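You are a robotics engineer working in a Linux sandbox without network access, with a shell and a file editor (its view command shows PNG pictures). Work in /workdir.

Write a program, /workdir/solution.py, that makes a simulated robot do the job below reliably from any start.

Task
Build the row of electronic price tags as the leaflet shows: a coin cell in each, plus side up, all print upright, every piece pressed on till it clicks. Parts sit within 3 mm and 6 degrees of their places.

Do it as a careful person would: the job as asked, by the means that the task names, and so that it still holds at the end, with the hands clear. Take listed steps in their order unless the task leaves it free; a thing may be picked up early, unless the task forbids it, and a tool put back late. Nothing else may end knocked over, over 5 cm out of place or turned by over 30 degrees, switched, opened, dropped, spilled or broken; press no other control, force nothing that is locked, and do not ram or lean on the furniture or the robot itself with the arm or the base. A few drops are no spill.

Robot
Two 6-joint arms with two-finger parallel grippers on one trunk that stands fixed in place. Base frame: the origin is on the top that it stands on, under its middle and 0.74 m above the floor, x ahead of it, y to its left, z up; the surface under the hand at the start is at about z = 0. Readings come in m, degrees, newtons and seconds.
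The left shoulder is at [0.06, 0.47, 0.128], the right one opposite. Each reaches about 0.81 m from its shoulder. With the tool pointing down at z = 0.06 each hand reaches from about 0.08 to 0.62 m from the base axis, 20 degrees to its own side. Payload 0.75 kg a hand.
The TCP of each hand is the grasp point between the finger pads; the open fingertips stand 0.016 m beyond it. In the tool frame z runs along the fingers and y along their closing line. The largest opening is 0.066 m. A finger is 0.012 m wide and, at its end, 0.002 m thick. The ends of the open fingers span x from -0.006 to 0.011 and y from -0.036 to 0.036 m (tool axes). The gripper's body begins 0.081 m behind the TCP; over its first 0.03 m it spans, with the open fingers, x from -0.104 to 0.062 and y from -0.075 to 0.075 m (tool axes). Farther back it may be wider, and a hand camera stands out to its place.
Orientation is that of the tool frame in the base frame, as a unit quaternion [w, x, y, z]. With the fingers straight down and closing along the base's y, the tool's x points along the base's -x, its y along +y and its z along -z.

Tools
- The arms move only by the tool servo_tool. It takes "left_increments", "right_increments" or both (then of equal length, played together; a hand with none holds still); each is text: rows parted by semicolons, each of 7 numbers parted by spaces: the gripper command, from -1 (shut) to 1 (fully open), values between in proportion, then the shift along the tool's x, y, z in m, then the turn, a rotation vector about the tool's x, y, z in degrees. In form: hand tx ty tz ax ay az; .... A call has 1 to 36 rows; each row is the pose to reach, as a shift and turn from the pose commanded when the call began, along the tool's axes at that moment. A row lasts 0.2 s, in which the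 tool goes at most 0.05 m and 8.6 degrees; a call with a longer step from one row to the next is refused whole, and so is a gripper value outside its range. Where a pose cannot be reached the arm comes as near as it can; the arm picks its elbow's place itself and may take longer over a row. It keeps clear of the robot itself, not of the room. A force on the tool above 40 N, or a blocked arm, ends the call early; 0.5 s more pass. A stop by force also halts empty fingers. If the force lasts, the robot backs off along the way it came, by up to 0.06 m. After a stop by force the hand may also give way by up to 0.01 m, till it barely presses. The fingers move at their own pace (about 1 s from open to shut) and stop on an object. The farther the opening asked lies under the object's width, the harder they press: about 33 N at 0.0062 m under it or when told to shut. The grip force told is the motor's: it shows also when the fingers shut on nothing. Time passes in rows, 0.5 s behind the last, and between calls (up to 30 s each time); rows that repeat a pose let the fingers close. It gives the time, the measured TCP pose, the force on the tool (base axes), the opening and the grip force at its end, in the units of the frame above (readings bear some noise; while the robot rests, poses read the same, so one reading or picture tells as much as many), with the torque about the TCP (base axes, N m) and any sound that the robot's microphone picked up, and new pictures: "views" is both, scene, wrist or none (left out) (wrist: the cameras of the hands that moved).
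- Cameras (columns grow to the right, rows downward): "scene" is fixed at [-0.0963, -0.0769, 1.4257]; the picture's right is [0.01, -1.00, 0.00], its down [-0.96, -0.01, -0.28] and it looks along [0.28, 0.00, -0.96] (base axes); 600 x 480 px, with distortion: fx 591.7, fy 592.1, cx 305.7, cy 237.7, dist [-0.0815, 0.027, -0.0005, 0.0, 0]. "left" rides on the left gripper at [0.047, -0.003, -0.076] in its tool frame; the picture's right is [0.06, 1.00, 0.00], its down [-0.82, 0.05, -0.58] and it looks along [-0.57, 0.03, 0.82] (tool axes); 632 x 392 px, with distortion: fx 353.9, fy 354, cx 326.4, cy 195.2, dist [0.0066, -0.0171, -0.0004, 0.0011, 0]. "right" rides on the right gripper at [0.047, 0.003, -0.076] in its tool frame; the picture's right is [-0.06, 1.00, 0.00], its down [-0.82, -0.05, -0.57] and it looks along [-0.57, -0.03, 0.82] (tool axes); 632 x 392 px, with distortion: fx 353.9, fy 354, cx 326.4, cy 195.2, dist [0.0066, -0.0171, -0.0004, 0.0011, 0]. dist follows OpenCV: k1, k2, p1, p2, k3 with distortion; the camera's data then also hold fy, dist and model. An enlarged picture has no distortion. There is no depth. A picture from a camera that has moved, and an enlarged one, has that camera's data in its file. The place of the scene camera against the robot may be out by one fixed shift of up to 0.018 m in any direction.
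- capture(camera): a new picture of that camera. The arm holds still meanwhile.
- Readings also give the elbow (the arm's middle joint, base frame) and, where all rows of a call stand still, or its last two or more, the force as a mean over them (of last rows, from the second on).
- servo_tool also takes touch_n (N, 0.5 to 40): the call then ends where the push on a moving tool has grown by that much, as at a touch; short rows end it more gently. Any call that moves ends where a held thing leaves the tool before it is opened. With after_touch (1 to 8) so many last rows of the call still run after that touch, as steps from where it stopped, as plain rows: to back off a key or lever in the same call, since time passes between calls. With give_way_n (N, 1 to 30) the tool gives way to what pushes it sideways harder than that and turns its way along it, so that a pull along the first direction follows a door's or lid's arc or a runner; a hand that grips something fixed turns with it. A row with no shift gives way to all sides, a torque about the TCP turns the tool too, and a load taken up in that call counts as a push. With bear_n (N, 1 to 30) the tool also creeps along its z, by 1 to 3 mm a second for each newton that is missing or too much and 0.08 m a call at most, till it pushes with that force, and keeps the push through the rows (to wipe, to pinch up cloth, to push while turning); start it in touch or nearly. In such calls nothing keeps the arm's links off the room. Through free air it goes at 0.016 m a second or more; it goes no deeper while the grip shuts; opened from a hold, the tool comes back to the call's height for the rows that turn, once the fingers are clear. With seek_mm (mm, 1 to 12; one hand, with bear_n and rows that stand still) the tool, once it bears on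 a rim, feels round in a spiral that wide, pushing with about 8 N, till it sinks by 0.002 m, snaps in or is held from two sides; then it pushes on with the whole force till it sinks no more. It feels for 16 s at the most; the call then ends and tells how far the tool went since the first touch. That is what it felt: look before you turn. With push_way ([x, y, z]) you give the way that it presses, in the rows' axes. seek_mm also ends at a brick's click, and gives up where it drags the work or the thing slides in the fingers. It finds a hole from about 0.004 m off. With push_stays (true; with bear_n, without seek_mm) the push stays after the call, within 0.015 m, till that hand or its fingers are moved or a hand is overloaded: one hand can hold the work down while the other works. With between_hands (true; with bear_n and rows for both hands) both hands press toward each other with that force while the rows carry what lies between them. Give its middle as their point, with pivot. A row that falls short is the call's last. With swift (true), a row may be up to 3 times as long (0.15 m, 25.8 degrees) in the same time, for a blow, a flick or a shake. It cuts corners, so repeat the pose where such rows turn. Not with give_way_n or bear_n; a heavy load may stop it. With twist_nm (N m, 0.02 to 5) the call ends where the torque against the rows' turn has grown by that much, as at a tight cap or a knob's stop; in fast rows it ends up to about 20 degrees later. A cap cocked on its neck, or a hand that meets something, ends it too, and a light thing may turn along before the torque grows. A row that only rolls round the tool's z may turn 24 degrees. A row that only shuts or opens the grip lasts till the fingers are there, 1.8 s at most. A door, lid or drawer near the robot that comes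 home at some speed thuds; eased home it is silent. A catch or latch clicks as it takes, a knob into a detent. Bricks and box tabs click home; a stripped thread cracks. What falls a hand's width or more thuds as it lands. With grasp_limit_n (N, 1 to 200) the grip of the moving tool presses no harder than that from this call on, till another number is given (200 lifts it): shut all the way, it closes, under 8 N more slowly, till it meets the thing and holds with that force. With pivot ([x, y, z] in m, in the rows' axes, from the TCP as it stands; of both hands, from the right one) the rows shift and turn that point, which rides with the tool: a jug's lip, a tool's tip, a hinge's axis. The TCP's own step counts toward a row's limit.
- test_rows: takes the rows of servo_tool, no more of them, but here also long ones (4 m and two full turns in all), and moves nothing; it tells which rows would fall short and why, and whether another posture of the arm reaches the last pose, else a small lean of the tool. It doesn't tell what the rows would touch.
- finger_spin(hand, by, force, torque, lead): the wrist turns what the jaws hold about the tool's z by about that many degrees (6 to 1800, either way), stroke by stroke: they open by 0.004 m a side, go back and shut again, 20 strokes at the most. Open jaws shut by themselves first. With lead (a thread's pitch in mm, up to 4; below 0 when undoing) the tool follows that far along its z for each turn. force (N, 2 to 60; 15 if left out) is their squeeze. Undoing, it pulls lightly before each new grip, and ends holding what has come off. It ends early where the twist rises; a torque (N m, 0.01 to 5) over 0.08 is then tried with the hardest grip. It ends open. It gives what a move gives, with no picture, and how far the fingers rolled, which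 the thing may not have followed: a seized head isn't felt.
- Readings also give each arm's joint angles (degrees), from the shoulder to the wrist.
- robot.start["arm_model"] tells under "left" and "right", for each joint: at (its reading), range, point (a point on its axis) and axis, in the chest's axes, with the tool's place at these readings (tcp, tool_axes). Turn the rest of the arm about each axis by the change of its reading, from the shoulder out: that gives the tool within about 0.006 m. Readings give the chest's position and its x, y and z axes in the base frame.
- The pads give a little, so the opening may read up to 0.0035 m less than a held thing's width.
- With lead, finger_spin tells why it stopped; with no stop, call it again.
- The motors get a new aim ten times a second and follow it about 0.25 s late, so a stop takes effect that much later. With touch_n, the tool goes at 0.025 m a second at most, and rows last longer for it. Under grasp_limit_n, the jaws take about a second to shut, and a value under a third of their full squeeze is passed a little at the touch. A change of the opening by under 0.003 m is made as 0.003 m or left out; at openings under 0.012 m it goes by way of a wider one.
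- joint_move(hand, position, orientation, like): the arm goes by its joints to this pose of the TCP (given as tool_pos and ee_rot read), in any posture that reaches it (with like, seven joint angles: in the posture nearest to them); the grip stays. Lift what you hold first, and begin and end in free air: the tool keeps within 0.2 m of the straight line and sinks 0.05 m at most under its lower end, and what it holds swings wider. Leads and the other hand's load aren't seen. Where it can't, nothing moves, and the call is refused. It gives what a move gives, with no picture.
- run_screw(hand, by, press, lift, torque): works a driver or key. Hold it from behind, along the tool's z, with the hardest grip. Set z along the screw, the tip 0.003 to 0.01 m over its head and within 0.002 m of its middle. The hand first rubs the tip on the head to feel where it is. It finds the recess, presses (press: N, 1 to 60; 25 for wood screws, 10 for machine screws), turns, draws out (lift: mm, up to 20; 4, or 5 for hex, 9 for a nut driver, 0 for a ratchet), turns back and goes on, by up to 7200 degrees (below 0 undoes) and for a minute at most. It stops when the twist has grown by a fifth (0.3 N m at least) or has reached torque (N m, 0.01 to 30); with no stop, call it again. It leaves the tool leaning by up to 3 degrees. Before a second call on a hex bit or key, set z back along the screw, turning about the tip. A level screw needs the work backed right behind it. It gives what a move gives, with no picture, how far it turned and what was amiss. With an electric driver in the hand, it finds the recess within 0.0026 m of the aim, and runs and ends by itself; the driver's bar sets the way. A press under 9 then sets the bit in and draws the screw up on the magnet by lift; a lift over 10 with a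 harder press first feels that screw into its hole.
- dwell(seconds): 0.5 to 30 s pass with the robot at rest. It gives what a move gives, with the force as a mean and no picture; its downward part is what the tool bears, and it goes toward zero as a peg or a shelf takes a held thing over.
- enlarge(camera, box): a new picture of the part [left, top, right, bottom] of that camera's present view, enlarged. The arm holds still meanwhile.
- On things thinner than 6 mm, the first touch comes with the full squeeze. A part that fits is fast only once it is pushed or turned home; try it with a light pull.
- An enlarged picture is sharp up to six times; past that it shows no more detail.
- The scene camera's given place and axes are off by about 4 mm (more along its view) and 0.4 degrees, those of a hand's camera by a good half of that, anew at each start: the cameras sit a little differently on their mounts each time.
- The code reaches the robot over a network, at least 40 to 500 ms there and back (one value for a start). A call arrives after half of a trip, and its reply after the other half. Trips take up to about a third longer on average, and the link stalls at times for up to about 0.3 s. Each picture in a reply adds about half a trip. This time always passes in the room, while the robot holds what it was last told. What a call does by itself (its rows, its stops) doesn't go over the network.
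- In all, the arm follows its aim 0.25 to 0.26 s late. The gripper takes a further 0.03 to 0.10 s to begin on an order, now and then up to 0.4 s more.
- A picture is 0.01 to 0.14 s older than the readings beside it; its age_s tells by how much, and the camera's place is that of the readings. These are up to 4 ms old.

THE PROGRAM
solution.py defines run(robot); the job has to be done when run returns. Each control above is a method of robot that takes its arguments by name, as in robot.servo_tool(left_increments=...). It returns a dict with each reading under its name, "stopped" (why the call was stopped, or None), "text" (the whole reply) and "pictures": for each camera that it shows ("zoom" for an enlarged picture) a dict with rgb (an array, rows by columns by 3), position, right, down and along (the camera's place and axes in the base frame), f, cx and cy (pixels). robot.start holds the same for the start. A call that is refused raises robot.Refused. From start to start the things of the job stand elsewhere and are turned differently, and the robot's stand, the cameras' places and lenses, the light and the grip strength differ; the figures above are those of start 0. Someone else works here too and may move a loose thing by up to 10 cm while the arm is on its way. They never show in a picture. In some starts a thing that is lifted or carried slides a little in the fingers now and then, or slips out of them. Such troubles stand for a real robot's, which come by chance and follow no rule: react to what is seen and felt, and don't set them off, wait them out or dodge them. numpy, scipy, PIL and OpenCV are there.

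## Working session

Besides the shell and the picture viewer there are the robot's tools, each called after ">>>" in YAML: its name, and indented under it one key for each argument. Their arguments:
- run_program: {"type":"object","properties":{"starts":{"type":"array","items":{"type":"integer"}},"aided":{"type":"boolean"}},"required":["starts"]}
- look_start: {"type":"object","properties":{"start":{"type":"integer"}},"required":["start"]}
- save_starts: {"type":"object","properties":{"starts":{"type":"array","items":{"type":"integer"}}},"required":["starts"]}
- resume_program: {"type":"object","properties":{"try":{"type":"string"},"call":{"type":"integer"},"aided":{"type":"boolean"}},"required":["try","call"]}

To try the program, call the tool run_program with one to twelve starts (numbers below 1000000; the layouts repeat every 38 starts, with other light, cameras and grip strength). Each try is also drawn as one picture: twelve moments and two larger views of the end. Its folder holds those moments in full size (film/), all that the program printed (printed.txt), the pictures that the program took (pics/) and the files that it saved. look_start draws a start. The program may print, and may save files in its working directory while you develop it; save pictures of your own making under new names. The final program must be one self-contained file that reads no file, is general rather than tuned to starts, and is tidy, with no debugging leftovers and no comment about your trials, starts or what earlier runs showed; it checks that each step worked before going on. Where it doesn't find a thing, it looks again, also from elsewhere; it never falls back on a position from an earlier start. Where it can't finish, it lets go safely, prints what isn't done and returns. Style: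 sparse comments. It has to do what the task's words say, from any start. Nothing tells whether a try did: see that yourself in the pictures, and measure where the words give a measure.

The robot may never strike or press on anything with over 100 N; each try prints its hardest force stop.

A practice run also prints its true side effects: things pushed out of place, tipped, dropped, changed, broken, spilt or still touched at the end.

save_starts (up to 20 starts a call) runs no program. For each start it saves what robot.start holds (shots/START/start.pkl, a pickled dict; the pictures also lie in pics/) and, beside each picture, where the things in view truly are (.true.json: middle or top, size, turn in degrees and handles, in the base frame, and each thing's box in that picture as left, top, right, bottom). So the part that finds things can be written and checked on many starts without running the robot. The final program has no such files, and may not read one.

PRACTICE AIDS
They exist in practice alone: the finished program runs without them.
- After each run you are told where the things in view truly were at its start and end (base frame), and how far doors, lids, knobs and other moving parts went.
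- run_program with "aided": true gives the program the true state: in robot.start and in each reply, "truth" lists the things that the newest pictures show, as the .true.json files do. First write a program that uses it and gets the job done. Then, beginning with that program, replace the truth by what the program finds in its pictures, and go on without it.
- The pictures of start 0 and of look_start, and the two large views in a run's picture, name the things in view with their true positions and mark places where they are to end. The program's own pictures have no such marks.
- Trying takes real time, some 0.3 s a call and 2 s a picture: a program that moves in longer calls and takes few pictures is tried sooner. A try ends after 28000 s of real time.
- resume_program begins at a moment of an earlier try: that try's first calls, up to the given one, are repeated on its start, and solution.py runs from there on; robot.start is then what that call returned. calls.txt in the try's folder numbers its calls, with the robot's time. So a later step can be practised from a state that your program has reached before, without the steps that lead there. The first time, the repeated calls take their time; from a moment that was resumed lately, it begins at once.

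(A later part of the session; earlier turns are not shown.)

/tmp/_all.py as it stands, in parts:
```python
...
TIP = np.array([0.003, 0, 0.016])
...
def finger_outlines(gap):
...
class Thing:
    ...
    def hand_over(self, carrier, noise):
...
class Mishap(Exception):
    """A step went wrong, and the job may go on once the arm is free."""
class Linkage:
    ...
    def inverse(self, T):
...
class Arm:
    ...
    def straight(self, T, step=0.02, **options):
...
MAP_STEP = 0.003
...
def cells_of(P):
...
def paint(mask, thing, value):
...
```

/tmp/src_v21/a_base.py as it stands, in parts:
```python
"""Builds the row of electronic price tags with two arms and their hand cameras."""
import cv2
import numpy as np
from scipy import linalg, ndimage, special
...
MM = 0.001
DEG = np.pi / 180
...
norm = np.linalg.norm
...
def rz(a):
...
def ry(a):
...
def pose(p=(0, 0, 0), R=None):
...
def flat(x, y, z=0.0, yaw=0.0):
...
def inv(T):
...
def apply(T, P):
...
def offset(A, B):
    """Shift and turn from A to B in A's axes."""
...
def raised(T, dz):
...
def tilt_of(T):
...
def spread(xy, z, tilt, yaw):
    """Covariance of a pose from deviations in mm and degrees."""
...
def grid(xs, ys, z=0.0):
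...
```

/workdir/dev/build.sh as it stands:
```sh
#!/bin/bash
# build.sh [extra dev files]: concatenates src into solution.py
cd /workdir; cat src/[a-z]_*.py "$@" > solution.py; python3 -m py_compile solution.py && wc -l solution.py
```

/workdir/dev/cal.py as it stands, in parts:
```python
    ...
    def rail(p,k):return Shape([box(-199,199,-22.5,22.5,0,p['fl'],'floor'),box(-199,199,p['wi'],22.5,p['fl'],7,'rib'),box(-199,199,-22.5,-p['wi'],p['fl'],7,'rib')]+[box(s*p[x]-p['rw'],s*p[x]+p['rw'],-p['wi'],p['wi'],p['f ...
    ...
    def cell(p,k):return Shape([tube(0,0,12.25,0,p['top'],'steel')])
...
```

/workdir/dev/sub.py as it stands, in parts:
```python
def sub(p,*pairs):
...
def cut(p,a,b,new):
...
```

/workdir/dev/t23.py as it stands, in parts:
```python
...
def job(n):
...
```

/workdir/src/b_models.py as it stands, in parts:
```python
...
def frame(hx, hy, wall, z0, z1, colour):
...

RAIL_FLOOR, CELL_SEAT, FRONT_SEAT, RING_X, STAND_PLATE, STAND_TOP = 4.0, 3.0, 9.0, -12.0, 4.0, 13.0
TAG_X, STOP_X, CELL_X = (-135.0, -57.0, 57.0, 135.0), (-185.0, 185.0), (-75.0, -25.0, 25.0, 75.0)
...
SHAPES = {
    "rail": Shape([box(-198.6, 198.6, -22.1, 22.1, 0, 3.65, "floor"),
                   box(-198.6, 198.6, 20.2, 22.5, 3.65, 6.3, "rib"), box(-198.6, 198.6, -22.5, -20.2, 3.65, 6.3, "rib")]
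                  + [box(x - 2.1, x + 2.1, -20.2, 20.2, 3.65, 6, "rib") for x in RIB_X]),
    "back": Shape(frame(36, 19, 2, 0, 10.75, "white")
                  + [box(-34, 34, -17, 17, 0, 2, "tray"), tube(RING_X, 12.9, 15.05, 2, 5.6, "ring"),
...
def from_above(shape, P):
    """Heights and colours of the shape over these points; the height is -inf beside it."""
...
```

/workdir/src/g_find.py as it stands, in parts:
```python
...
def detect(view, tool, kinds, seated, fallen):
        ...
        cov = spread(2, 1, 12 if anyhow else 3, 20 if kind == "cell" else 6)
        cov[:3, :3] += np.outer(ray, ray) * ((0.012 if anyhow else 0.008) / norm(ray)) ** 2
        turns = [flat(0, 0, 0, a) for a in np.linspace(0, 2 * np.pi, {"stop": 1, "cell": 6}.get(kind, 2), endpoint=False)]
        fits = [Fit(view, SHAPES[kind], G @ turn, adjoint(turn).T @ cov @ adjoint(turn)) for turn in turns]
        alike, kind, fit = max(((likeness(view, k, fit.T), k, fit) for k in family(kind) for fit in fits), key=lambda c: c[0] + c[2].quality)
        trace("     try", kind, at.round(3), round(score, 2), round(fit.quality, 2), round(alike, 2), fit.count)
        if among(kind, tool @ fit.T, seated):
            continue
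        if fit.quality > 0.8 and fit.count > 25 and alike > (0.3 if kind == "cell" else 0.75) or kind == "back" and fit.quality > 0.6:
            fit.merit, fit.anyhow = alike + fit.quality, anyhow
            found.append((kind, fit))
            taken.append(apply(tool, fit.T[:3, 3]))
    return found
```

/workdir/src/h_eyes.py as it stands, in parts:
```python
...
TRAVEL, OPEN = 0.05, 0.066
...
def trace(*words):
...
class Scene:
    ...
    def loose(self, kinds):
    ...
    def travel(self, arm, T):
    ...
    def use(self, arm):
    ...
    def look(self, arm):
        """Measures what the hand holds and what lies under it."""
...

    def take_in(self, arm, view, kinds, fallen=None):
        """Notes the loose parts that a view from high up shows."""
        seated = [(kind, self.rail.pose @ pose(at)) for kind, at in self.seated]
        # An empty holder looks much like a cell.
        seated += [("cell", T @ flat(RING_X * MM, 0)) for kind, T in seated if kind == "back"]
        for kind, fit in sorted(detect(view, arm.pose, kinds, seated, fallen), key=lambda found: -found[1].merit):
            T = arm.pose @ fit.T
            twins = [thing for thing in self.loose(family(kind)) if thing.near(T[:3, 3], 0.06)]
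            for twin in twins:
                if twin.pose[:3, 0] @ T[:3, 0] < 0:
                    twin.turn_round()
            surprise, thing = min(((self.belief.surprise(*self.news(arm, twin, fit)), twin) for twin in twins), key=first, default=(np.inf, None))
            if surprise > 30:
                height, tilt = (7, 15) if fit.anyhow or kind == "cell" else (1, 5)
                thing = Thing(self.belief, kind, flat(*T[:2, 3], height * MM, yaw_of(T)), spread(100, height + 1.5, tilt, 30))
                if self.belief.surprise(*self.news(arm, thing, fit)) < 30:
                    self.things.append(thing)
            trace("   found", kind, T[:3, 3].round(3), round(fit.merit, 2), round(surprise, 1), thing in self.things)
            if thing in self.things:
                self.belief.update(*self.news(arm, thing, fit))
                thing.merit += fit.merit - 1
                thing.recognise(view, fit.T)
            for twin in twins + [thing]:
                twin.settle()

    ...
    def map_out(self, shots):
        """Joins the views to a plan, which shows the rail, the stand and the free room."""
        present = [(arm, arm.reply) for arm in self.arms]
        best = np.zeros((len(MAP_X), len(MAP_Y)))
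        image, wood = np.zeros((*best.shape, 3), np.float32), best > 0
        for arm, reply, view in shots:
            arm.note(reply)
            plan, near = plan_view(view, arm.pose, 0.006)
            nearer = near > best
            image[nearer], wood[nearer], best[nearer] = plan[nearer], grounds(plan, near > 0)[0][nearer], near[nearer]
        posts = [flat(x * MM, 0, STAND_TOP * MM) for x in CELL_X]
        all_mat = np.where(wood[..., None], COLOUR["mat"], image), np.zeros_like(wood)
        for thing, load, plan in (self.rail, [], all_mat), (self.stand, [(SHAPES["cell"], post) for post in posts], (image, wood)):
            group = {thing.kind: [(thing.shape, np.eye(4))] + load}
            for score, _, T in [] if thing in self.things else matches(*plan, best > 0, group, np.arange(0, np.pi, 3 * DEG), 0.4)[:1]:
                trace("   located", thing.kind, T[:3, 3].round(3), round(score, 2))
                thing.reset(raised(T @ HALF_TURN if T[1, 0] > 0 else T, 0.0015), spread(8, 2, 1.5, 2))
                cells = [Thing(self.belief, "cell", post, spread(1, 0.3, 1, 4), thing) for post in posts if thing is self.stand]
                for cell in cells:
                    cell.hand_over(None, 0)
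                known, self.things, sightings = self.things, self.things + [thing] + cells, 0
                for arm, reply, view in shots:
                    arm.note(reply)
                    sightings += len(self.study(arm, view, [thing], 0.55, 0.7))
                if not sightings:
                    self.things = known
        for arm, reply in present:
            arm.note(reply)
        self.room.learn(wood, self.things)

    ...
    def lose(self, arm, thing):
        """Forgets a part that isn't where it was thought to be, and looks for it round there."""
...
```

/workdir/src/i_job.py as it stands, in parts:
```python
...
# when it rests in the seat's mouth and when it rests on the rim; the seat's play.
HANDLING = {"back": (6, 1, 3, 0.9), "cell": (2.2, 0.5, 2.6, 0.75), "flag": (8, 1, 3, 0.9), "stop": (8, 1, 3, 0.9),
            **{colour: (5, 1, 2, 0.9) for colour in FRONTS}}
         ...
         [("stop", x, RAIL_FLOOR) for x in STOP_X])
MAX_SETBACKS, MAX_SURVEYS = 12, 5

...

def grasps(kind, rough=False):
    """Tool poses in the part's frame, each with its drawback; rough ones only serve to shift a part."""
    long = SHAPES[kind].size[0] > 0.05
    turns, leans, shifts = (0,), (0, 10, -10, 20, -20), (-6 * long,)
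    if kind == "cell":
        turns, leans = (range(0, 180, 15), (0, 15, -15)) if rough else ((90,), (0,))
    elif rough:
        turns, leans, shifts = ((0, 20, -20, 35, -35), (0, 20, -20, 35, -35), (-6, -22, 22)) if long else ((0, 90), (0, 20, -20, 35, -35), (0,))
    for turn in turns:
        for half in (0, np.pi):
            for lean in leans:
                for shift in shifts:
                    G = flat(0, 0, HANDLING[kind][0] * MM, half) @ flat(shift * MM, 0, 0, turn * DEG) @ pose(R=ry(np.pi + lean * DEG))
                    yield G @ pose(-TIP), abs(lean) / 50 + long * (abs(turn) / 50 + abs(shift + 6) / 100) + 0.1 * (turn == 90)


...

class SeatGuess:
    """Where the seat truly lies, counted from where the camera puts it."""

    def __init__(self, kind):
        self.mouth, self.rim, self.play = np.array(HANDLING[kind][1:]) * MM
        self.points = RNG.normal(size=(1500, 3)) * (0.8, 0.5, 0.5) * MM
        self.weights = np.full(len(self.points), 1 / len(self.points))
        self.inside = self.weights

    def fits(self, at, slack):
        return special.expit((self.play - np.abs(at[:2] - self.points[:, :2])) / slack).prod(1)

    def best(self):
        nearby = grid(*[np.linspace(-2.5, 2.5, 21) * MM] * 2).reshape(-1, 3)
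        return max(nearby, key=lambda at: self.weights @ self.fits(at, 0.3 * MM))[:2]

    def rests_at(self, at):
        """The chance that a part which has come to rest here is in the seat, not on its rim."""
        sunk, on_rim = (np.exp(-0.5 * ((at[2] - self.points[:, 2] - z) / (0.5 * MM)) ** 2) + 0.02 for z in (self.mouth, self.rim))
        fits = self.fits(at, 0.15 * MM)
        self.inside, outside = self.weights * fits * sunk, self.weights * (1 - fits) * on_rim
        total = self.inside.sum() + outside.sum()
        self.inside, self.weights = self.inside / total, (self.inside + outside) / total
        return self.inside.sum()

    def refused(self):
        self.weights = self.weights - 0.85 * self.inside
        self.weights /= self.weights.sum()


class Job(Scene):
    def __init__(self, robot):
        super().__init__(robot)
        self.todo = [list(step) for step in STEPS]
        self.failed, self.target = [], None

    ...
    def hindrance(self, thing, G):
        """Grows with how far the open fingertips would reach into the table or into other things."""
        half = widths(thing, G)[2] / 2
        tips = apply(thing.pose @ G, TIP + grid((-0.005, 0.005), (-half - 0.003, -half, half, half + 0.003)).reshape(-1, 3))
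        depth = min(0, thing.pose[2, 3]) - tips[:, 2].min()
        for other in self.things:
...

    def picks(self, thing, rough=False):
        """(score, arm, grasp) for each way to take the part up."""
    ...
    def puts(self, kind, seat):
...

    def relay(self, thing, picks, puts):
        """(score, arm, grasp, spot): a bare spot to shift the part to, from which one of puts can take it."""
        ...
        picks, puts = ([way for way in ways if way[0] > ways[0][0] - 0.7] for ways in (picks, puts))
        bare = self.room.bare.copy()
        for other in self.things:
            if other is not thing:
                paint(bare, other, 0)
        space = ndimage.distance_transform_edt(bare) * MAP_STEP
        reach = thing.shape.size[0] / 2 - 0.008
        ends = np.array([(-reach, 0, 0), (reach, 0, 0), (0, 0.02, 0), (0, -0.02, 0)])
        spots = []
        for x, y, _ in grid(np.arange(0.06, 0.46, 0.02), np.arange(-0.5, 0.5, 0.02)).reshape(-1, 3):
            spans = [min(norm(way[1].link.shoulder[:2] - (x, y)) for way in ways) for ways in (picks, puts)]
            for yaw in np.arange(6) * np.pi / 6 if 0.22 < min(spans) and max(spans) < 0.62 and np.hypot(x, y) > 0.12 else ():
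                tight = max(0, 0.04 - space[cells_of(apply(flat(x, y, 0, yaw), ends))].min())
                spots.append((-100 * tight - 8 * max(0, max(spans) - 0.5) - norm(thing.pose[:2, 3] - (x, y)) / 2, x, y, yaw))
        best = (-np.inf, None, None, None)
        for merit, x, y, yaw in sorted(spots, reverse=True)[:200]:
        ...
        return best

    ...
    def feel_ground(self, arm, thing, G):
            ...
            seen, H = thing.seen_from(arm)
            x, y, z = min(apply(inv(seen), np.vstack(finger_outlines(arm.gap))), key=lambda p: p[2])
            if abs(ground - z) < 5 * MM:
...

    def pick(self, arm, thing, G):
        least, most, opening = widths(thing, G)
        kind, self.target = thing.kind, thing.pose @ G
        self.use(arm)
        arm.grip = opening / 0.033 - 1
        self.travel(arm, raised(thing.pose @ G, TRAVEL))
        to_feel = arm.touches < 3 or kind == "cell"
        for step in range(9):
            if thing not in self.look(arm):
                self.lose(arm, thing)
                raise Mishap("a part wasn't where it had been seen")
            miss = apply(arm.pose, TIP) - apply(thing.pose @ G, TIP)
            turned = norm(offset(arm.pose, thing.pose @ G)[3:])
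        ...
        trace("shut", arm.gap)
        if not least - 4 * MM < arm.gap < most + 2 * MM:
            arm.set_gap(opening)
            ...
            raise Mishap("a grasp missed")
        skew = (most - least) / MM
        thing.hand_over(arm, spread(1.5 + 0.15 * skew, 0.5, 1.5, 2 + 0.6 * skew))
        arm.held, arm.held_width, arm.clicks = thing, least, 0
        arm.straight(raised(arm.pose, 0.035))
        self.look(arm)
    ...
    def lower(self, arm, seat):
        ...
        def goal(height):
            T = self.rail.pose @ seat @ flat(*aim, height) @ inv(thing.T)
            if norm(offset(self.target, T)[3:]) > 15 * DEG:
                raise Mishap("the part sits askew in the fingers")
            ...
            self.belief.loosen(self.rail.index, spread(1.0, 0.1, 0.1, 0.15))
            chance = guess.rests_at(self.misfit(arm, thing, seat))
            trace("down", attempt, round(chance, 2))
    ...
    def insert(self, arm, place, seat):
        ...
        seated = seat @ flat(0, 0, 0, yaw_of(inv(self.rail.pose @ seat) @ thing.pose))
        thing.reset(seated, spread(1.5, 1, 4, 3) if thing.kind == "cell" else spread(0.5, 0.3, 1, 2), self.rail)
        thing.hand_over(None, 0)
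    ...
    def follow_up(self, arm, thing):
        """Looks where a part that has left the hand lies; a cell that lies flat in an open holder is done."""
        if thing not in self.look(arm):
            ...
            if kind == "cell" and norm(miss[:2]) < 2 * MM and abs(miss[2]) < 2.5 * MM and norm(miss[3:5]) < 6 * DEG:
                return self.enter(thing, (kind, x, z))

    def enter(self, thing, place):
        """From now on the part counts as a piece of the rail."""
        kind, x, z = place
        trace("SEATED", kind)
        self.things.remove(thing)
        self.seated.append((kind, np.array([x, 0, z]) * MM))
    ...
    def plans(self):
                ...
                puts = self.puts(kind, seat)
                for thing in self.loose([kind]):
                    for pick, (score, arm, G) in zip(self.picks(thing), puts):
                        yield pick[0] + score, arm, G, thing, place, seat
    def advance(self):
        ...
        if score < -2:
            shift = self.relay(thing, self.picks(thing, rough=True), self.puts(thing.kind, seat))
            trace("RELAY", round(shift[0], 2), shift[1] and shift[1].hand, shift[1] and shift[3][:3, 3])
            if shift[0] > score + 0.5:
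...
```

```bash
cd /workdir/dev && rm -rf /tmp/src_v22 && cp -r ../src /tmp/src_v22 && cat > _e.py <<'E'
from sub import *
sub('b_models.py',("4.0, 3.0, 9.0, -12.0, 4.0, 13.0","4.0, 3.0, 9.0, -12.0, 5.0, 13.5"))
cut('i_job.py','def grasps(','class SeatGuess','''def leaning(angle):
    """The tool's pose with its fingertips at the origin."""
    return pose(R=ry(np.pi + angle * DEG)) @ pose(-TIP)


def grasps(kind, rough=False):
    """Tool poses in the part's frame, each with its drawback; rough ones only serve to shift a part."""
    long, is_cell = SHAPES[kind].size[0] > 0.05, kind == "cell"
    leans = (0, 10, -10, 20, -20) + (35, -35) * (rough and not is_cell)
    if is_cell:
        turns, shifts = range(0, 180, 30) if rough else (90, 60, 120), (0,)
    elif long:
        turns, shifts = (0,), (-6, -22, 22) if rough else (-6,)
    else:
        turns, shifts = (0, 90) if rough else (0,), (0,)
    for turn, half, lean, shift in product(turns, (0, np.pi), leans, shifts):
        height = HANDLING[kind][0] + 0.04 * abs(lean) * is_cell
        G = flat(0, 0, height * MM, half) @ flat(shift * MM, 0, 0, turn * DEG) @ leaning(lean)
        yield G, abs(lean) / (20 if is_cell else 50) + 0.15 * (shift != shifts[0]) + 0.15 * (turn != turns[0])


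def widths(thing, G):
    """The part's width between the pads in this grasp, and the opening for it."""
    width = thing.shape.size[int(abs(G[1, 1]) > 0.5)]
    return width, width + (0.011 if thing.kind == "cell" else 0.016)


def lowest_tip(arm, G):
    """The lowest corner of the fingertips in the frame of a part that lies at G in the tool frame."""
    return min(apply(inv(G), np.vstack(finger_outlines(arm.gap))), key=lambda p: p[2])


''')
sub('a_base.py',('import cv2\n','from itertools import product\n\nimport cv2\n'))
sub('i_job.py',('"cell": (2.2, 0.5, 2.6, 0.75)','"cell": (1.9, 0, 2.6, 0.75)'),
 ('widths(thing, G)[2] / 2','widths(thing, G)[1] / 2'),
 ('MAX_SETBACKS, MAX_SURVEYS = 12, 5','MAX_SETBACKS, MAX_SURVEYS, MAX_TURNS, DRAG = 12, 5, 4, 0.05'),
 ('self.failed, self.target = [], None','self.failed, self.target, self.turns = [], None, 0'),
 ('''    def relay(self, thing, picks, puts):''','''    def crowding(self, thing):
        """A function that tells how short of bare table the part would be at a spot."""
        bare = self.room.bare.copy()
        for other in self.things:
            if other is not thing:
                paint(bare, other, 0)
        space = ndimage.distance_transform_edt(bare) * MAP_STEP
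        reach = thing.shape.size[0] / 2 - 0.008
        ends = np.array([(-reach, 0, 0), (reach, 0, 0), (0, 0.02, 0), (0, -0.02, 0)])
        return lambda spot: max(0, 0.04 - space[cells_of(apply(spot, ends))].min())

    def drags(self, thing):
        """(score, arm, tool pose in the part's frame, shift) for each way to draw the part to where it can be taken."""
        crowding, rough = self.crowding(thing), list(grasps(thing.kind, rough=True))
        for bearing in np.arange(12) * 30 * DEG:
            shift = thing.pose[:3, :3] @ rz(bearing)[:, 0] * (DRAG, DRAG, 0)
            spot = pose(shift) @ thing.pose
            onward = max(self.ease(arm, spot @ G) - cost for arm in self.arms for G, cost in rough) - 30 * crowding(spot)
            for x, turn, lean in product(np.array([0, -0.22, 0.22]) * thing.shape.size[0], (0, np.pi), (0, 20, -20, 35, -35, 50, -50)):
                height = from_above(thing.shape, np.array([[x, 0, 0]]))[0][0] + 0.005 * np.sin(abs(lean) * DEG)
                G = flat(x, 0, height, bearing + turn) @ leaning(lean)
                for arm in self.arms:
                    ease = min(self.ease(arm, T @ G) for T in (thing.pose, spot))
                    yield ease + onward - abs(lean) / 100 - 10 * abs(x), arm, G, shift

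    def relay(self, thing, picks, puts):'''),
 ('''        bare = self.room.bare.copy()
        for other in self.things:
            if other is not thing:
                paint(bare, other, 0)
        space = ndimage.distance_transform_edt(bare) * MAP_STEP
        reach = thing.shape.size[0] / 2 - 0.008
        ends = np.array([(-reach, 0, 0), (reach, 0, 0), (0, 0.02, 0), (0, -0.02, 0)])
        spots = []
''','''        crowding, spots = self.crowding(thing), []
'''),
 ('''                tight = max(0, 0.04 - space[cells_of(apply(flat(x, y, 0, yaw), ends))].min())
                spots.append((-100 * tight - 8 * max(0, max(spans) - 0.5) - norm(thing.pose[:2, 3] - (x, y)) / 2, x, y, yaw))
''','''                cost = 100 * crowding(flat(x, y, 0, yaw)) + 8 * max(0, max(spans) - 0.5) + norm(thing.pose[:2, 3] - (x, y)) / 2
                spots.append((-cost, x, y, yaw))
'''),
 ('x, y, z = min(apply(inv(seen), np.vstack(finger_outlines(arm.gap))), key=lambda p: p[2])','x, y, z = lowest_tip(arm, seen)'),
 ('''    def pick(self, arm, thing, G):
        least, most, opening = widths(thing, G)
        kind, self.target = thing.kind, thing.pose @ G
        self.use(arm)
        arm.grip = opening / 0.033 - 1
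        self.travel(arm, raised(thing.pose @ G, TRAVEL))
        to_feel = arm.touches < 3 or kind == "cell"
        for step in range(9):
            if thing not in self.look(arm):
                self.lose(arm, thing)
                raise Mishap("a part wasn't where it had been seen")
''','''    def approach(self, arm, thing, G, opening):
        self.target = thing.pose @ G
        self.use(arm)
        arm.grip = opening / 0.033 - 1
        self.travel(arm, raised(self.target, TRAVEL))

    def confirm(self, arm, thing):
        if thing not in self.look(arm):
            self.lose(arm, thing)
            raise Mishap("a part wasn't where it had been seen")

    def drag(self, arm, thing, G, shift):
        """Draws the part over the table under the shut fingertips, and finds it anew."""
        self.approach(arm, thing, G, OPEN)
        self.confirm(arm, thing)
        self.target = thing.pose @ G
        arm.straight(raised(self.target, 0.02), step=0.005, grip=-1.0)
        arm.touching = True
        arm.straight(raised(self.target, -0.004), step=0.004)
        arm.straight(raised(pose(shift) @ self.target, -0.004), step=0.004)
        thing.T = pose(shift) @ thing.T
        arm.straight(raised(arm.pose, 0.03), step=0.007)
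        arm.touching = False
        self.failed.append(self.target)
        self.lose(arm, thing)

    def pick(self, arm, thing, G):
        kind, (width, opening) = thing.kind, widths(thing, G)
        G = raised(G, min(self.hindrance(thing, G) * MM, 0.2 * thing.shape.size[2]))
        self.approach(arm, thing, G, opening)
        to_feel = arm.touches < 3 or kind == "cell"
        for step in range(9):
            self.confirm(arm, thing)
'''),
 ('least - 4 * MM < arm.gap < most + 2 * MM','width - 4 * MM < arm.gap < width + 2 * MM'),
 ('''        skew = (most - least) / MM
        thing.hand_over(arm, spread(1.5 + 0.15 * skew, 0.5, 1.5, 2 + 0.6 * skew))
        arm.held, arm.held_width, arm.clicks = thing, least, 0
''','''        thing.hand_over(arm, spread(1.5, 0.5, 1.5, 7 if kind == "cell" else 2))
        arm.held, arm.held_width, arm.clicks = thing, width, 0
'''),
 ('''            if norm(offset(self.target, T)[3:]) > 15 * DEG:''','''            if norm(offset(self.target, T)[3:]) > (25 if drops_in else 15) * DEG:'''),
 ('''            chance = guess.rests_at(''','''            if drops_in:  # the fingertips land on the holder's rim before the cell is right in
                guess.mouth = max(0, guess.rim - lowest_tip(arm, thing.T)[2])
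            chance = guess.rests_at('''),
 ('spread(1.5, 1, 4, 3) if thing.kind == "cell"','spread(1.5, 1, 4, 8) if thing.kind == "cell"'),
 ('''a cell that lies flat in an open holder is done."""''','''a cell that lies flat and upright in an open holder is done."""'''),
 ('''                return self.enter(thing, (kind, x, z))
''','''                if abs(miss[5]) < 5 * DEG or self.turns == MAX_TURNS:
                    return self.enter(thing, (kind, x, z))
                self.turns += 1
'''),
 ('''                for thing in self.loose([kind]):
''','''                for thing in sorted(self.loose([kind]), key=lambda thing: -thing.merit)[:wanted]:
'''),
 ('''            kind, x, z = place
            for seat in [''','''            kind, x, z = place
            wanted = sum(other[0] == kind for other in self.todo[0])
            for seat in ['''),
 ('''            shift = self.relay(thing, self.picks(thing, rough=True), self.puts(thing.kind, seat))
''','''            picks = self.picks(thing, rough=True)
            if max(picks, key=first)[0] < -2:
                drag = max(self.drags(thing), key=first)
                trace("DRAG", round(drag[0], 2), drag[1].hand, round(180 - tilt_of(drag[2]) / DEG), drag[3].round(3))
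                if drag[0] > max(-6, max(picks, key=first)[0] - 0.5):
                    return self.drag(drag[1], thing, *drag[2:])
            shift = self.relay(thing, picks, self.puts(thing.kind, seat))
'''),
)
sub('h_eyes.py',('''            T = arm.pose @ fit.T
            twins =''','''            T = arm.pose @ fit.T
            if self.lies_inside_row(kind, T):
                continue
            twins ='''),
 ('''    def take_in(''','''    def lies_inside_row(self, kind, T):
        """Pieces of the fitted parts can look like a loose one, which would then reach into them."""
        P = apply(inv(self.rail.pose) @ T, grid(*(np.linspace(-0.4, 0.4, 30) * size for size in SHAPES[kind].size[:2])).reshape(-1, 3))
        return bool(self.seated) and (from_above(self.rail.shape, P * (1, 1, 0))[0] - P[:, 2]).max() > 0.0075

    def take_in('''),
 ('''                    cell.hand_over(None, 0)
''','''                    cell.hand_over(None, 0)
                    cell.merit = 1.0
'''))
sub('g_find.py',('alike > (0.3 if kind == "cell" else 0.75)','alike > (0.75 if kind != "cell" else 0.3 if anyhow else 0.55)'))
E
python3 _e.py && cat > t24.py <<'E'
from t23 import *
for n in (10,7,15,11,5):
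    j,tr=job(n)
    for th in j.things[1:]:
        r=max(j.picks(th,True),key=first)
        if r[0]<-1.5:
            t0=time.time();d=max(j.drags(th),key=first);G=d[2]
            print(n,th.kind,round(r[0],1),'drag',round(d[0],2),d[1].hand,'lean',round(180-tilt_of(G)/DEG),(apply(G,TIP)/MM).round(1),d[3],th.pose[:2,3]-d[1].link.shoulder[:2],(d[1].link.inverse(th.pose@G)/DEG).round(),round(time.time()-t0,1))
E
python3 t24.py
```

```text
10 back -8.1 drag -2.06 left lean 20 [-15.8   0.    4.8] [0.05 0.01 0.  ] [ 0.13 -0.02] [  1.  -8. 147.  -3.  61.  -5.] 0.8
10 stop -1.7 drag -0.35 right lean 20 [ 0.  0. 17.] [0.01 0.05 0.  ] [0.03 0.15] [ 79.  -8. 143.   1.  64.   1.] 0.5
7 black -2.1 drag -0.2 right lean 20 [ 0.   0.  10.3] [0.04 0.03 0.  ] [0.07 0.16] [ 58.  -4. 140.   7.  63.  13.] 0.7
15 red -1.5 drag -0.89 right lean 20 [15.8  0.  10.3] [0.05 0.   0.  ] [ 0.14 -0.07] [-18.  -5. 143.  -9.  62. -18.] 0.7
11 black -1.8 drag -0.51 right lean 20 [-15.8   0.   10.3] [0.05 0.   0.  ] [0.12 0.1 ] [ 24.  -6. 143.   9.  62.  17.] 0.7
5 stop -1.7 drag -1.18 left lean 35 [ 0.   0.  18.2] [ 0.05 -0.    0.  ] [ 0.13 -0.01] [ -2.   2. 139.  -0.  74.  -1.] 0.6
```

```bash
cd /workdir && sed -i 's/MAX_SETBACKS, MAX_SURVEYS, MAX_TURNS, DRAG = 12,/MAX_SETBACKS, MAX_SURVEYS, MAX_TURNS, DRAG = 16,/' src/i_job.py && dev/build.sh dev/log.py dev/rec.py && df -h /workdir | tail -1 && du -sh runs && nproc
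```

```text
1700 solution.py
/dev/vda        252G  3.7G   78G   5% /
2.1G	runs
2
```

>>> run_program:
  starts: [10,7,20,22,5,31]
  aided: true

```text
start 10: the program ran to its end; ended at 1372 s after 779 calls; force stops 0; side effects: none; picture: runs/023_start10/film.png
truly, at the start (base frame, m): tag rail middle [0.308, 0.071, 0.007], turned -91.0 degrees; coin cell middle [0.2, 0.05, 0.016], turned -114.0 degrees; coin cell middle [0.18, 0.005, 0.016], turned -114.0 degrees; coin cell middle [0.159, -0.041, 0.016], turned -114.0 degrees; coin cell middle [0.139, -0.087, 0.016], turned -114.0 degrees; end stop middle [0.373, 0.125, 0.01], turned -79.0 degrees; tag back middle [0.192, 0.448, 0.006], turned -113.0 degrees; noodle sauce tag front middle [0.174, -0.281, 0.005], turned -130.0 degrees; tag back middle [0.107, 0.167, 0.006], turned 88.0 degrees; pickled greens tag front middle [0.321, -0.406, 0.005], turned -141.0 degrees; sale flag middle [0.22, -0.49, 0.008], turned 64.0 degrees; stock powder tag front middle [0.298, -0.285, 0.005], turned 118.0 degrees; tag back middle [0.222, 0.254, 0.007], turned -32.0 degrees; table salt tag front middle [0.162, -0.162, 0.005], turned 4.0 degrees; end stop middle [0.087, -0.321, 0.008], turned -43.0 degrees; rubber mat middle [0.308, 0.071, 0.002], turned -91.0 degrees
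truly, at the end (base frame, m): tag rail middle [0.297, 0.059, 0.007], turned -92.0 degrees; end stop middle [0.304, 0.244, 0.015], turned -92.0 degrees; tag back middle [0.291, -0.076, 0.013], turned -92.0 degrees; noodle sauce tag front middle [0.302, 0.194, 0.021], turned -92.0 degrees; tag back middle [0.295, 0.002, 0.013], turned -92.0 degrees; pickled greens tag front middle [0.299, 0.116, 0.021], turned -92.0 degrees; sale flag middle [0.297, 0.059, 0.015], turned -93.0 degrees; tag back middle [0.299, 0.116, 0.013], turned -92.0 degrees; stock powder tag front middle [0.295, 0.002, 0.021], turned -93.0 degrees; tag back middle [0.302, 0.194, 0.013], turned -93.0 degrees; table salt tag front middle [0.291, -0.076, 0.021], turned -92.0 degrees; end stop middle [0.289, -0.126, 0.015], turned 87.0 degrees; price tag leaflet middle [0.549, 0.247, 0.133], turned -90.0 degrees; price tag chart middle [0.542, -0.225, 0.133], turned -88.0 degrees

start 7: the program ran to its end; ended at 2045 s after 1104 calls; force stops 4, the hardest at 43 N; side effects: none; picture: runs/023_start7/film.png
truly, at the start (base frame, m): tag rail middle [0.41, 0.043, 0.006], turned 86.0 degrees; coin cell middle [0.22, 0.075, 0.016], turned -90.0 degrees; coin cell middle [0.22, 0.025, 0.016], turned -90.0 degrees; coin cell middle [0.22, -0.025, 0.016], turned -90.0 degrees; coin cell middle [0.22, -0.075, 0.016], turned -90.0 degrees; end stop middle [0.274, -0.063, 0.008], turned -172.0 degrees; tag back middle [0.305, 0.326, 0.006], turned 132.0 degrees; noodle sauce tag front middle [0.117, -0.066, 0.005], turned -128.0 degrees; tag back middle [0.212, 0.212, 0.006], turned 37.0 degrees; pickled greens tag front middle [0.396, -0.443, 0.005], turned 150.0 degrees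; sale flag middle [0.437, -0.512, 0.008], turned 100.0 degrees; tag back middle [0.247, 0.135, 0.006], turned -2.0 degrees; stock powder tag front middle [0.311, -0.295, 0.005], turned -36.0 degrees; table salt tag front middle [0.132, -0.311, 0.005], turned 161.0 degrees; end stop middle [0.405, -0.315, 0.008], turned 171.0 degrees; rubber mat middle [0.356, -0.013, 0.002], turned -89.0 degrees
truly, at the end (base frame, m): tag rail middle [0.392, 0.037, 0.007], turned 87.0 degrees; end stop middle [0.382, -0.148, 0.015], turned 86.0 degrees; tag back middle [0.389, -0.02, 0.013], turned -94.0 degrees; noodle sauce tag front middle [0.399, 0.172, 0.021], turned -93.0 degrees; tag back middle [0.399, 0.172, 0.013], turned -93.0 degrees; pickled greens tag front middle [0.395, 0.094, 0.021], turned -92.0 degrees; sale flag middle [0.392, 0.037, 0.015], turned -92.0 degrees; tag back middle [0.395, 0.094, 0.013], turned -93.0 degrees; stock powder tag front middle [0.389, -0.02, 0.021], turned -93.0 degrees; tag back middle [0.385, -0.098, 0.013], turned -93.0 degrees; table salt tag front middle [0.385, -0.098, 0.021], turned -93.0 degrees; end stop middle [0.401, 0.222, 0.015], turned 87.0 degrees; price tag leaflet middle [0.581, 0.255, 0.133], turned -87.0 degrees; price tag chart middle [0.58, -0.239, 0.133], turned -96.0 degrees

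start 20: the program ran to its end; ended at 1012 s after 483 calls; force stops 0; side effects: none; picture: runs/023_start20/film.png
truly, at the start (base frame, m): tag rail middle [0.477, 0.048, 0.004], turned 88.0 degrees; end stop middle [0.164, -0.01, 0.008], turned -166.0 degrees; tag back middle [0.306, 0.365, 0.006], turned -94.0 degrees; noodle sauce tag front middle [0.245, -0.191, 0.005], turned -164.0 degrees; tag back middle [0.291, 0.501, 0.006], turned 40.0 degrees; pickled greens tag front middle [0.254, -0.473, 0.005], turned 123.0 degrees; sale flag middle [0.083, -0.271, 0.008], turned -151.0 degrees; tag back middle [0.26, 0.175, 0.006], turned -59.0 degrees; stock powder tag front middle [0.435, -0.38, 0.005], turned 155.0 degrees; tag back middle [0.4, 0.391, 0.006], turned -97.0 degrees; table salt tag front middle [0.427, -0.295, 0.005], turned -30.0 degrees; end stop middle [0.315, 0.072, 0.01], turned -6.0 degrees; rubber mat middle [0.37, 0.024, 0.002], turned -92.0 degrees; cell stand middle [0.27, 0.0, 0.007], turned -90.0 degrees; price tag chart middle [0.645, -0.27, 0.133], turned -87.0 degrees; price tag leaflet middle [0.658, 0.244, 0.133], turned -90.0 degrees
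truly, at the end (base frame, m): tag rail middle [0.468, 0.042, 0.004], turned 87.0 degrees; coin cell middle [0.476, 0.188, 0.01], turned -93.0 degrees; end stop middle [0.164, -0.01, 0.008], turned -166.0 degrees; tag back middle [0.465, -0.015, 0.01], turned -94.0 degrees; noodle sauce tag front middle [0.245, -0.191, 0.005], turned -164.0 degrees; tag back middle [0.461, -0.093, 0.01], turned -93.0 degrees; pickled greens tag front middle [0.254, -0.473, 0.005], turned 123.0 degrees; sale flag middle [0.083, -0.271, 0.008], turned -151.0 degrees; tag back middle [0.475, 0.177, 0.01], turned -93.0 degrees; stock powder tag front middle [0.435, -0.38, 0.005], turned 155.0 degrees; table salt tag front middle [0.427, -0.295, 0.005], turned -30.0 degrees; end stop middle [0.315, 0.072, 0.01], turned -6.0 degrees; header card middle [0.355, 0.845, 0.046], turned 0.0 degrees; price tag chart middle [0.645, -0.27, 0.133], turned -87.0 degrees
Stopped: a part or the rail can't be found. Not fitted: cell, orange, green, red, black, flag, stop, stop

start 22: the program ran to its end; ended at 4 s after 6 calls; force stops 0; side effects: none; picture: runs/023_start22/film.png
truly, at the start (base frame, m): tag rail middle [0.473, -0.072, 0.006], turned 88.0 degrees; coin cell middle [0.291, -0.047, 0.016], turned -97.0 degrees; coin cell middle [0.285, -0.097, 0.016], turned -97.0 degrees; coin cell middle [0.278, -0.146, 0.016], turned -97.0 degrees; coin cell middle [0.272, -0.196, 0.016], turned -97.0 degrees; end stop middle [0.46, 0.383, 0.008], turned 171.0 degrees; tag back middle [0.152, 0.261, 0.006], turned 179.0 degrees; noodle sauce tag front middle [0.369, -0.5, 0.005], turned -170.0 degrees; tag back middle [0.293, 0.234, 0.006], turned 48.0 degrees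; pickled greens tag front middle [0.443, -0.346, 0.005], turned 170.0 degrees; sale flag middle [0.274, -0.472, 0.008], turned -105.0 degrees; tag back middle [0.317, 0.367, 0.006], turned -119.0 degrees; stock powder tag front middle [0.298, -0.364, 0.005], turned -4.0 degrees; tag back middle [0.426, 0.265, 0.006], turned -162.0 degrees; table salt tag front middle [0.188, -0.268, 0.005], turned -134.0 degrees; end stop middle [0.27, 0.057, 0.008], turned -116.0 degrees
truly, at the end (base frame, m): tag rail middle [0.473, -0.072, 0.006], turned 88.0 degrees; coin cell middle [0.291, -0.047, 0.016], turned -97.0 degrees; coin cell middle [0.285, -0.097, 0.016], turned -97.0 degrees; coin cell middle [0.278, -0.146, 0.016], turned -97.0 degrees; coin cell middle [0.272, -0.196, 0.016], turned -97.0 degrees; end stop middle [0.46, 0.383, 0.008], turned 171.0 degrees; tag back middle [0.152, 0.261, 0.006], turned 179.0 degrees; noodle sauce tag front middle [0.369, -0.5, 0.005], turned -170.0 degrees; tag back middle [0.293, 0.234, 0.006], turned 48.0 degrees; pickled greens tag front middle [0.443, -0.346, 0.005], turned 170.0 degrees; sale flag middle [0.274, -0.472, 0.008], turned -105.0 degrees; tag back middle [0.317, 0.367, 0.006], turned -119.0 degrees; stock powder tag front middle [0.298, -0.364, 0.005], turned -4.0 degrees; tag back middle [0.426, 0.265, 0.006], turned -162.0 degrees; table salt tag front middle [0.188, -0.268, 0.005], turned -134.0 degrees; end stop middle [0.27, 0.057, 0.008], turned -116.0 degrees
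Stopped: it found no way there; nothing moved. Not fitted: back, back, back, back, cell, cell, cell, cell, orange, green, red, black, flag, stop, stop
Couldn't withdraw: it found no way there; nothing moved
Couldn't withdraw: it found no way there; nothing moved
Couldn't withdraw: it found no way there; nothing moved

start 5: the program ran to its end; ended at 1228 s after 592 calls; force stops 0; side effects: none; picture: runs/023_start5/film.png
truly, at the start (base frame, m): tag rail middle [0.286, 0.001, 0.007], turned -89.0 degrees; coin cell middle [0.175, 0.061, 0.016], turned -85.0 degrees; coin cell middle [0.179, 0.011, 0.016], turned -85.0 degrees; coin cell middle [0.183, -0.038, 0.016], turned -85.0 degrees; coin cell middle [0.188, -0.088, 0.016], turned -85.0 degrees; end stop middle [0.191, 0.464, 0.008], turned 89.0 degrees; tag back middle [0.179, 0.246, 0.006], turned 6.0 degrees; noodle sauce tag front middle [0.361, -0.035, 0.006], turned -14.0 degrees; tag back middle [-0.014, 0.154, 0.006], turned -143.0 degrees; pickled greens tag front middle [0.031, -0.21, 0.005], turned -104.0 degrees; sale flag middle [0.142, -0.304, 0.008], turned 38.0 degrees; tag back middle [0.284, 0.308, 0.006], turned 51.0 degrees; stock powder tag front middle [0.225, -0.466, 0.005], turned 31.0 degrees; tag back middle [0.373, 0.409, 0.006], turned -167.0 degrees; table salt tag front middle [0.376, -0.194, 0.005], turned 64.0 degrees; end stop middle [0.325, -0.336, 0.008], turned 53.0 degrees
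truly, at the end (base frame, m): tag rail middle [0.278, 0.006, 0.007], turned -89.0 degrees; end stop middle [0.275, 0.191, 0.015], turned -88.0 degrees; tag back middle [0.277, 0.063, 0.013], turned -89.0 degrees; noodle sauce tag front middle [0.276, 0.141, 0.021], turned -90.0 degrees; tag back middle [0.276, 0.141, 0.013], turned -90.0 degrees; pickled greens tag front middle [0.277, 0.063, 0.021], turned -89.0 degrees; sale flag middle [0.278, 0.006, 0.015], turned -89.0 degrees; tag back middle [0.279, -0.051, 0.013], turned -89.0 degrees; stock powder tag front middle [0.279, -0.051, 0.021], turned -89.0 degrees; tag back middle [0.281, -0.129, 0.013], turned -89.0 degrees; table salt tag front middle [0.281, -0.129, 0.021], turned -89.0 degrees; end stop middle [0.282, -0.179, 0.015], turned -89.0 degrees; price tag chart middle [0.532, -0.256, 0.133], turned -90.0 degrees; price tag leaflet middle [0.537, 0.243, 0.133], turned -90.0 degrees; header card middle [0.255, 0.845, 0.046], turned 0.0 degrees

start 31: the program ran to its end; ended at 1091 s after 683 calls; force stops 0; side effects: none; picture: runs/023_start31/film.png
truly, at the start (base frame, m): tag rail middle [0.348, -0.083, 0.007], turned 92.0 degrees; coin cell middle [0.273, 0.027, 0.016], turned -90.0 degrees; coin cell middle [0.273, -0.023, 0.016], turned -90.0 degrees; coin cell middle [0.273, -0.073, 0.016], turned -90.0 degrees; coin cell middle [0.273, -0.123, 0.016], turned -90.0 degrees; end stop middle [0.216, -0.038, 0.008], turned 103.0 degrees; tag back middle [0.298, 0.466, 0.006], turned -52.0 degrees; noodle sauce tag front middle [0.183, -0.109, 0.005], turned 30.0 degrees; tag back middle [0.119, 0.146, 0.006], turned 6.0 degrees; pickled greens tag front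 middle [0.234, -0.216, 0.005], turned 170.0 degrees; sale flag middle [0.539, -0.074, 0.008], turned -165.0 degrees; tag back middle [0.4, 0.277, 0.006], turned 4.0 degrees; stock powder tag front middle [0.241, -0.361, 0.005], turned 72.0 degrees; table salt tag front middle [0.39, -0.418, 0.005], turned -141.0 degrees; end stop middle [0.167, -0.372, 0.008], turned 135.0 degrees; cell stand middle [0.273, -0.048, 0.007], turned -90.0 degrees
truly, at the end (base frame, m): tag rail middle [0.347, -0.088, 0.007], turned 91.0 degrees; coin cell middle [0.348, -0.133, 0.013], turned -84.0 degrees; coin cell middle [0.346, -0.019, 0.013], turned -87.0 degrees; end stop middle [0.351, -0.273, 0.015], turned -89.0 degrees; tag back middle [0.348, -0.145, 0.013], turned -89.0 degrees; noodle sauce tag front middle [0.345, 0.047, 0.021], turned -89.0 degrees; tag back middle [0.345, 0.047, 0.013], turned -89.0 degrees; pickled greens tag front middle [0.346, -0.031, 0.021], turned -89.0 degrees; sale flag middle [0.347, -0.088, 0.015], turned -89.0 degrees; tag back middle [0.346, -0.031, 0.013], turned -89.0 degrees; stock powder tag front middle [0.348, -0.145, 0.021], turned -89.0 degrees; tag back middle [0.35, -0.223, 0.013], turned -89.0 degrees; table salt tag front middle [0.35, -0.223, 0.021], turned -88.0 degrees; end stop middle [0.344, 0.097, 0.015], turned -88.0 degrees; price tag chart middle [0.593, -0.342, 0.133], turned -84.0 degrees
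```

```bash
cd /workdir/dev && python3 sm.py 23; cat ../runs/023_start22/calls.txt | cut -c1-300; grep -h DRAG ../runs/023*/log.txt
```

```text
023_start10 777 calls: 59:ba 3/1/2 92:ba 4/1/3 124:ba 3/1/3 
  133 LOSE back [ 0.239 0.457 -0. ] R 179:ba 3/1/1 210:ce 4/1/0 (-1.0 -0.6 0 y 7 t 0) 242:ce 5/1/0 (-0.0 -0.2 0 y 1 t 0) 268:ce 3/1/0 (-0.0 0.8 0 y 1 t 0) 
  282 LOSE cell [ 0.143 -0.086 0.013] 
  289 M a grasp missed 
  305 LOSE cell [ 0.142 -0.086 0.013] 
  309 M a grasp missed 
  400 M a cell part didn't go home 
  498 M a cell part didn't go home 533:ce 3/1/0 (0.1 -1.7 0 y 0 t 0) 557:re 3/1/2 582:bl 3/1/2 606:gr 3/1/1 R 650:or 3/1/2 R 693:fl 3/1/2 
  703 LOSE stop [0.375 0.128 0.002] 
  707 M notthere 730:st 3/1/3 R 775:st 3/1/3
023_start20 482 calls: 60:ba 3/1/3 88:ba 3/1/1 119:ba 4/1/1 R 
  124 LOSE back [0.296 0.499 0.001] 
  127 M notthere R 177:ba 5/1/1 252:ce 3/10/0 (-0.9 0.4 0 y -1 t 0) 288:ce 6/1/0 (-1.1 0.3 0 y -1 t 0) 326:ce 7/1/0 (0.8 0.3 0 y 0 t 0) 
  353 LOSE cell [ 0.469 -0.008 0.008] (0.1 -0.6 0 y -1 t 0)
023_start22 482 calls: 
023_start31 681 calls: 58:ba 3/1/1 90:ba 3/1/3 R 
  118 LOSE back [0.161 0.019 0. ] 
  121 M notthere 147:ba 3/1/2 R 200:ba 4/1/2 231:ce 4/1/0 (0.0 0.4 0 y 0 t 0) 
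  320 M a cell part didn't go home 360:ce 5/1/0 (-0.9 0.7 0 y 1 t 0) 387:ce 3/1/0 (-1.0 0.4 0 y 0 t 0) 416:ce 4/1/0 (-0.1 -0.9 0 y -2 t 0) 444:gr 4/1/3 468:re 3/1/1 501:bl 4/2/2 528:or 4/1/1 
  533 LOSE flag [ 0.533 -0.075 -0.001] 
  536 M notthere 
  542 LOSE flag [ 0.487 -0.062 -0.003] R 586:fl 3/1/2 614:st 4/1/2 R 679:st 3/4/3
023_start5 590 calls: 62:ba 4/1/2 90:ba 3/1/1 122:ba 3/1/3 R 175:ba 4/1/1 205:ce 3/1/0 (0.0 0.2 0 y -1 t 0) 237:ce 5/1/0 (1.0 -0.2 0 y 0 t 0) 270:ce 5/1/0 (-0.0 0.6 0 y 0 t 0) 359:ce 7/11/0 (-0.0 0.2 0 y -1 t 0) 398:or 8/1/3 428:gr 4/1/1 454:re 3/1/2 480:bl 3/1/3 505:fl 3/1/2 530:st 3/1/3 R 588:st 3/2/8
023_start7 1102 calls: 61:ba 3/1/4 
  74 M a part lies otherwise than it seemed 
  77 M a part lies otherwise than it seemed 104:ba 3/1/3 129:ba 3/1/2 R 181:ba 4/1/1 249:ce 6/6/0 (0.4 0.8 3 y 0 t 4) 276:ce 3/1/0 (-0.3 -0.0 1 y 0 t 4) 302:ce 3/1/0 (-0.4 -1.9 1 y 0 t 4) 
  333 LOSE cell [ 0.223 -0.074 0.013] 
  337 M a grasp missed 371:ce 4/3/0 (0.1 0.9 2 y 1 t 4) 410:re 5/1/3 450:or 4/2/7 R 520:bl 5/3/10 R 
  599 !! row 7 (left hand):  at 40 N (the readings are from after  
  642 M a green part didn't go home 
  749 !! row 7 (left hand):  at 40 N (the readings are from after  
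  761 M a green part didn't go home 
  833 !! row 6 (left hand):  at 40 N (the readings are from after  
  872 !! row 3 (left hand):  at 43 N (the readings are from after  
  874 M a green part didn't go home 927:gr 3/3/10 R 997:fl 3/4/6 1023:st 3/1/3 R 
  1028 LOSE stop [ 0.409 -0.315 -0. ] 
  1031 M notthere R 
  1037 LOSE stop [ 0.409 -0.315 -0.001] 
  1041 M notthere R 1100:st 8/1/2
1 0.9 s joint_move
2 3.6 s servo_tool
 126  276 p43 DRAG -2.83 left 20 [ 0.049  0.006 -0.   ]
 530  854 p185 DRAG -1.61 right 35 [-0.048  0.013 -0.   ]
 536  862 p187 DRAG -2.22 right 35 [-0.048  0.013 -0.   ]
```

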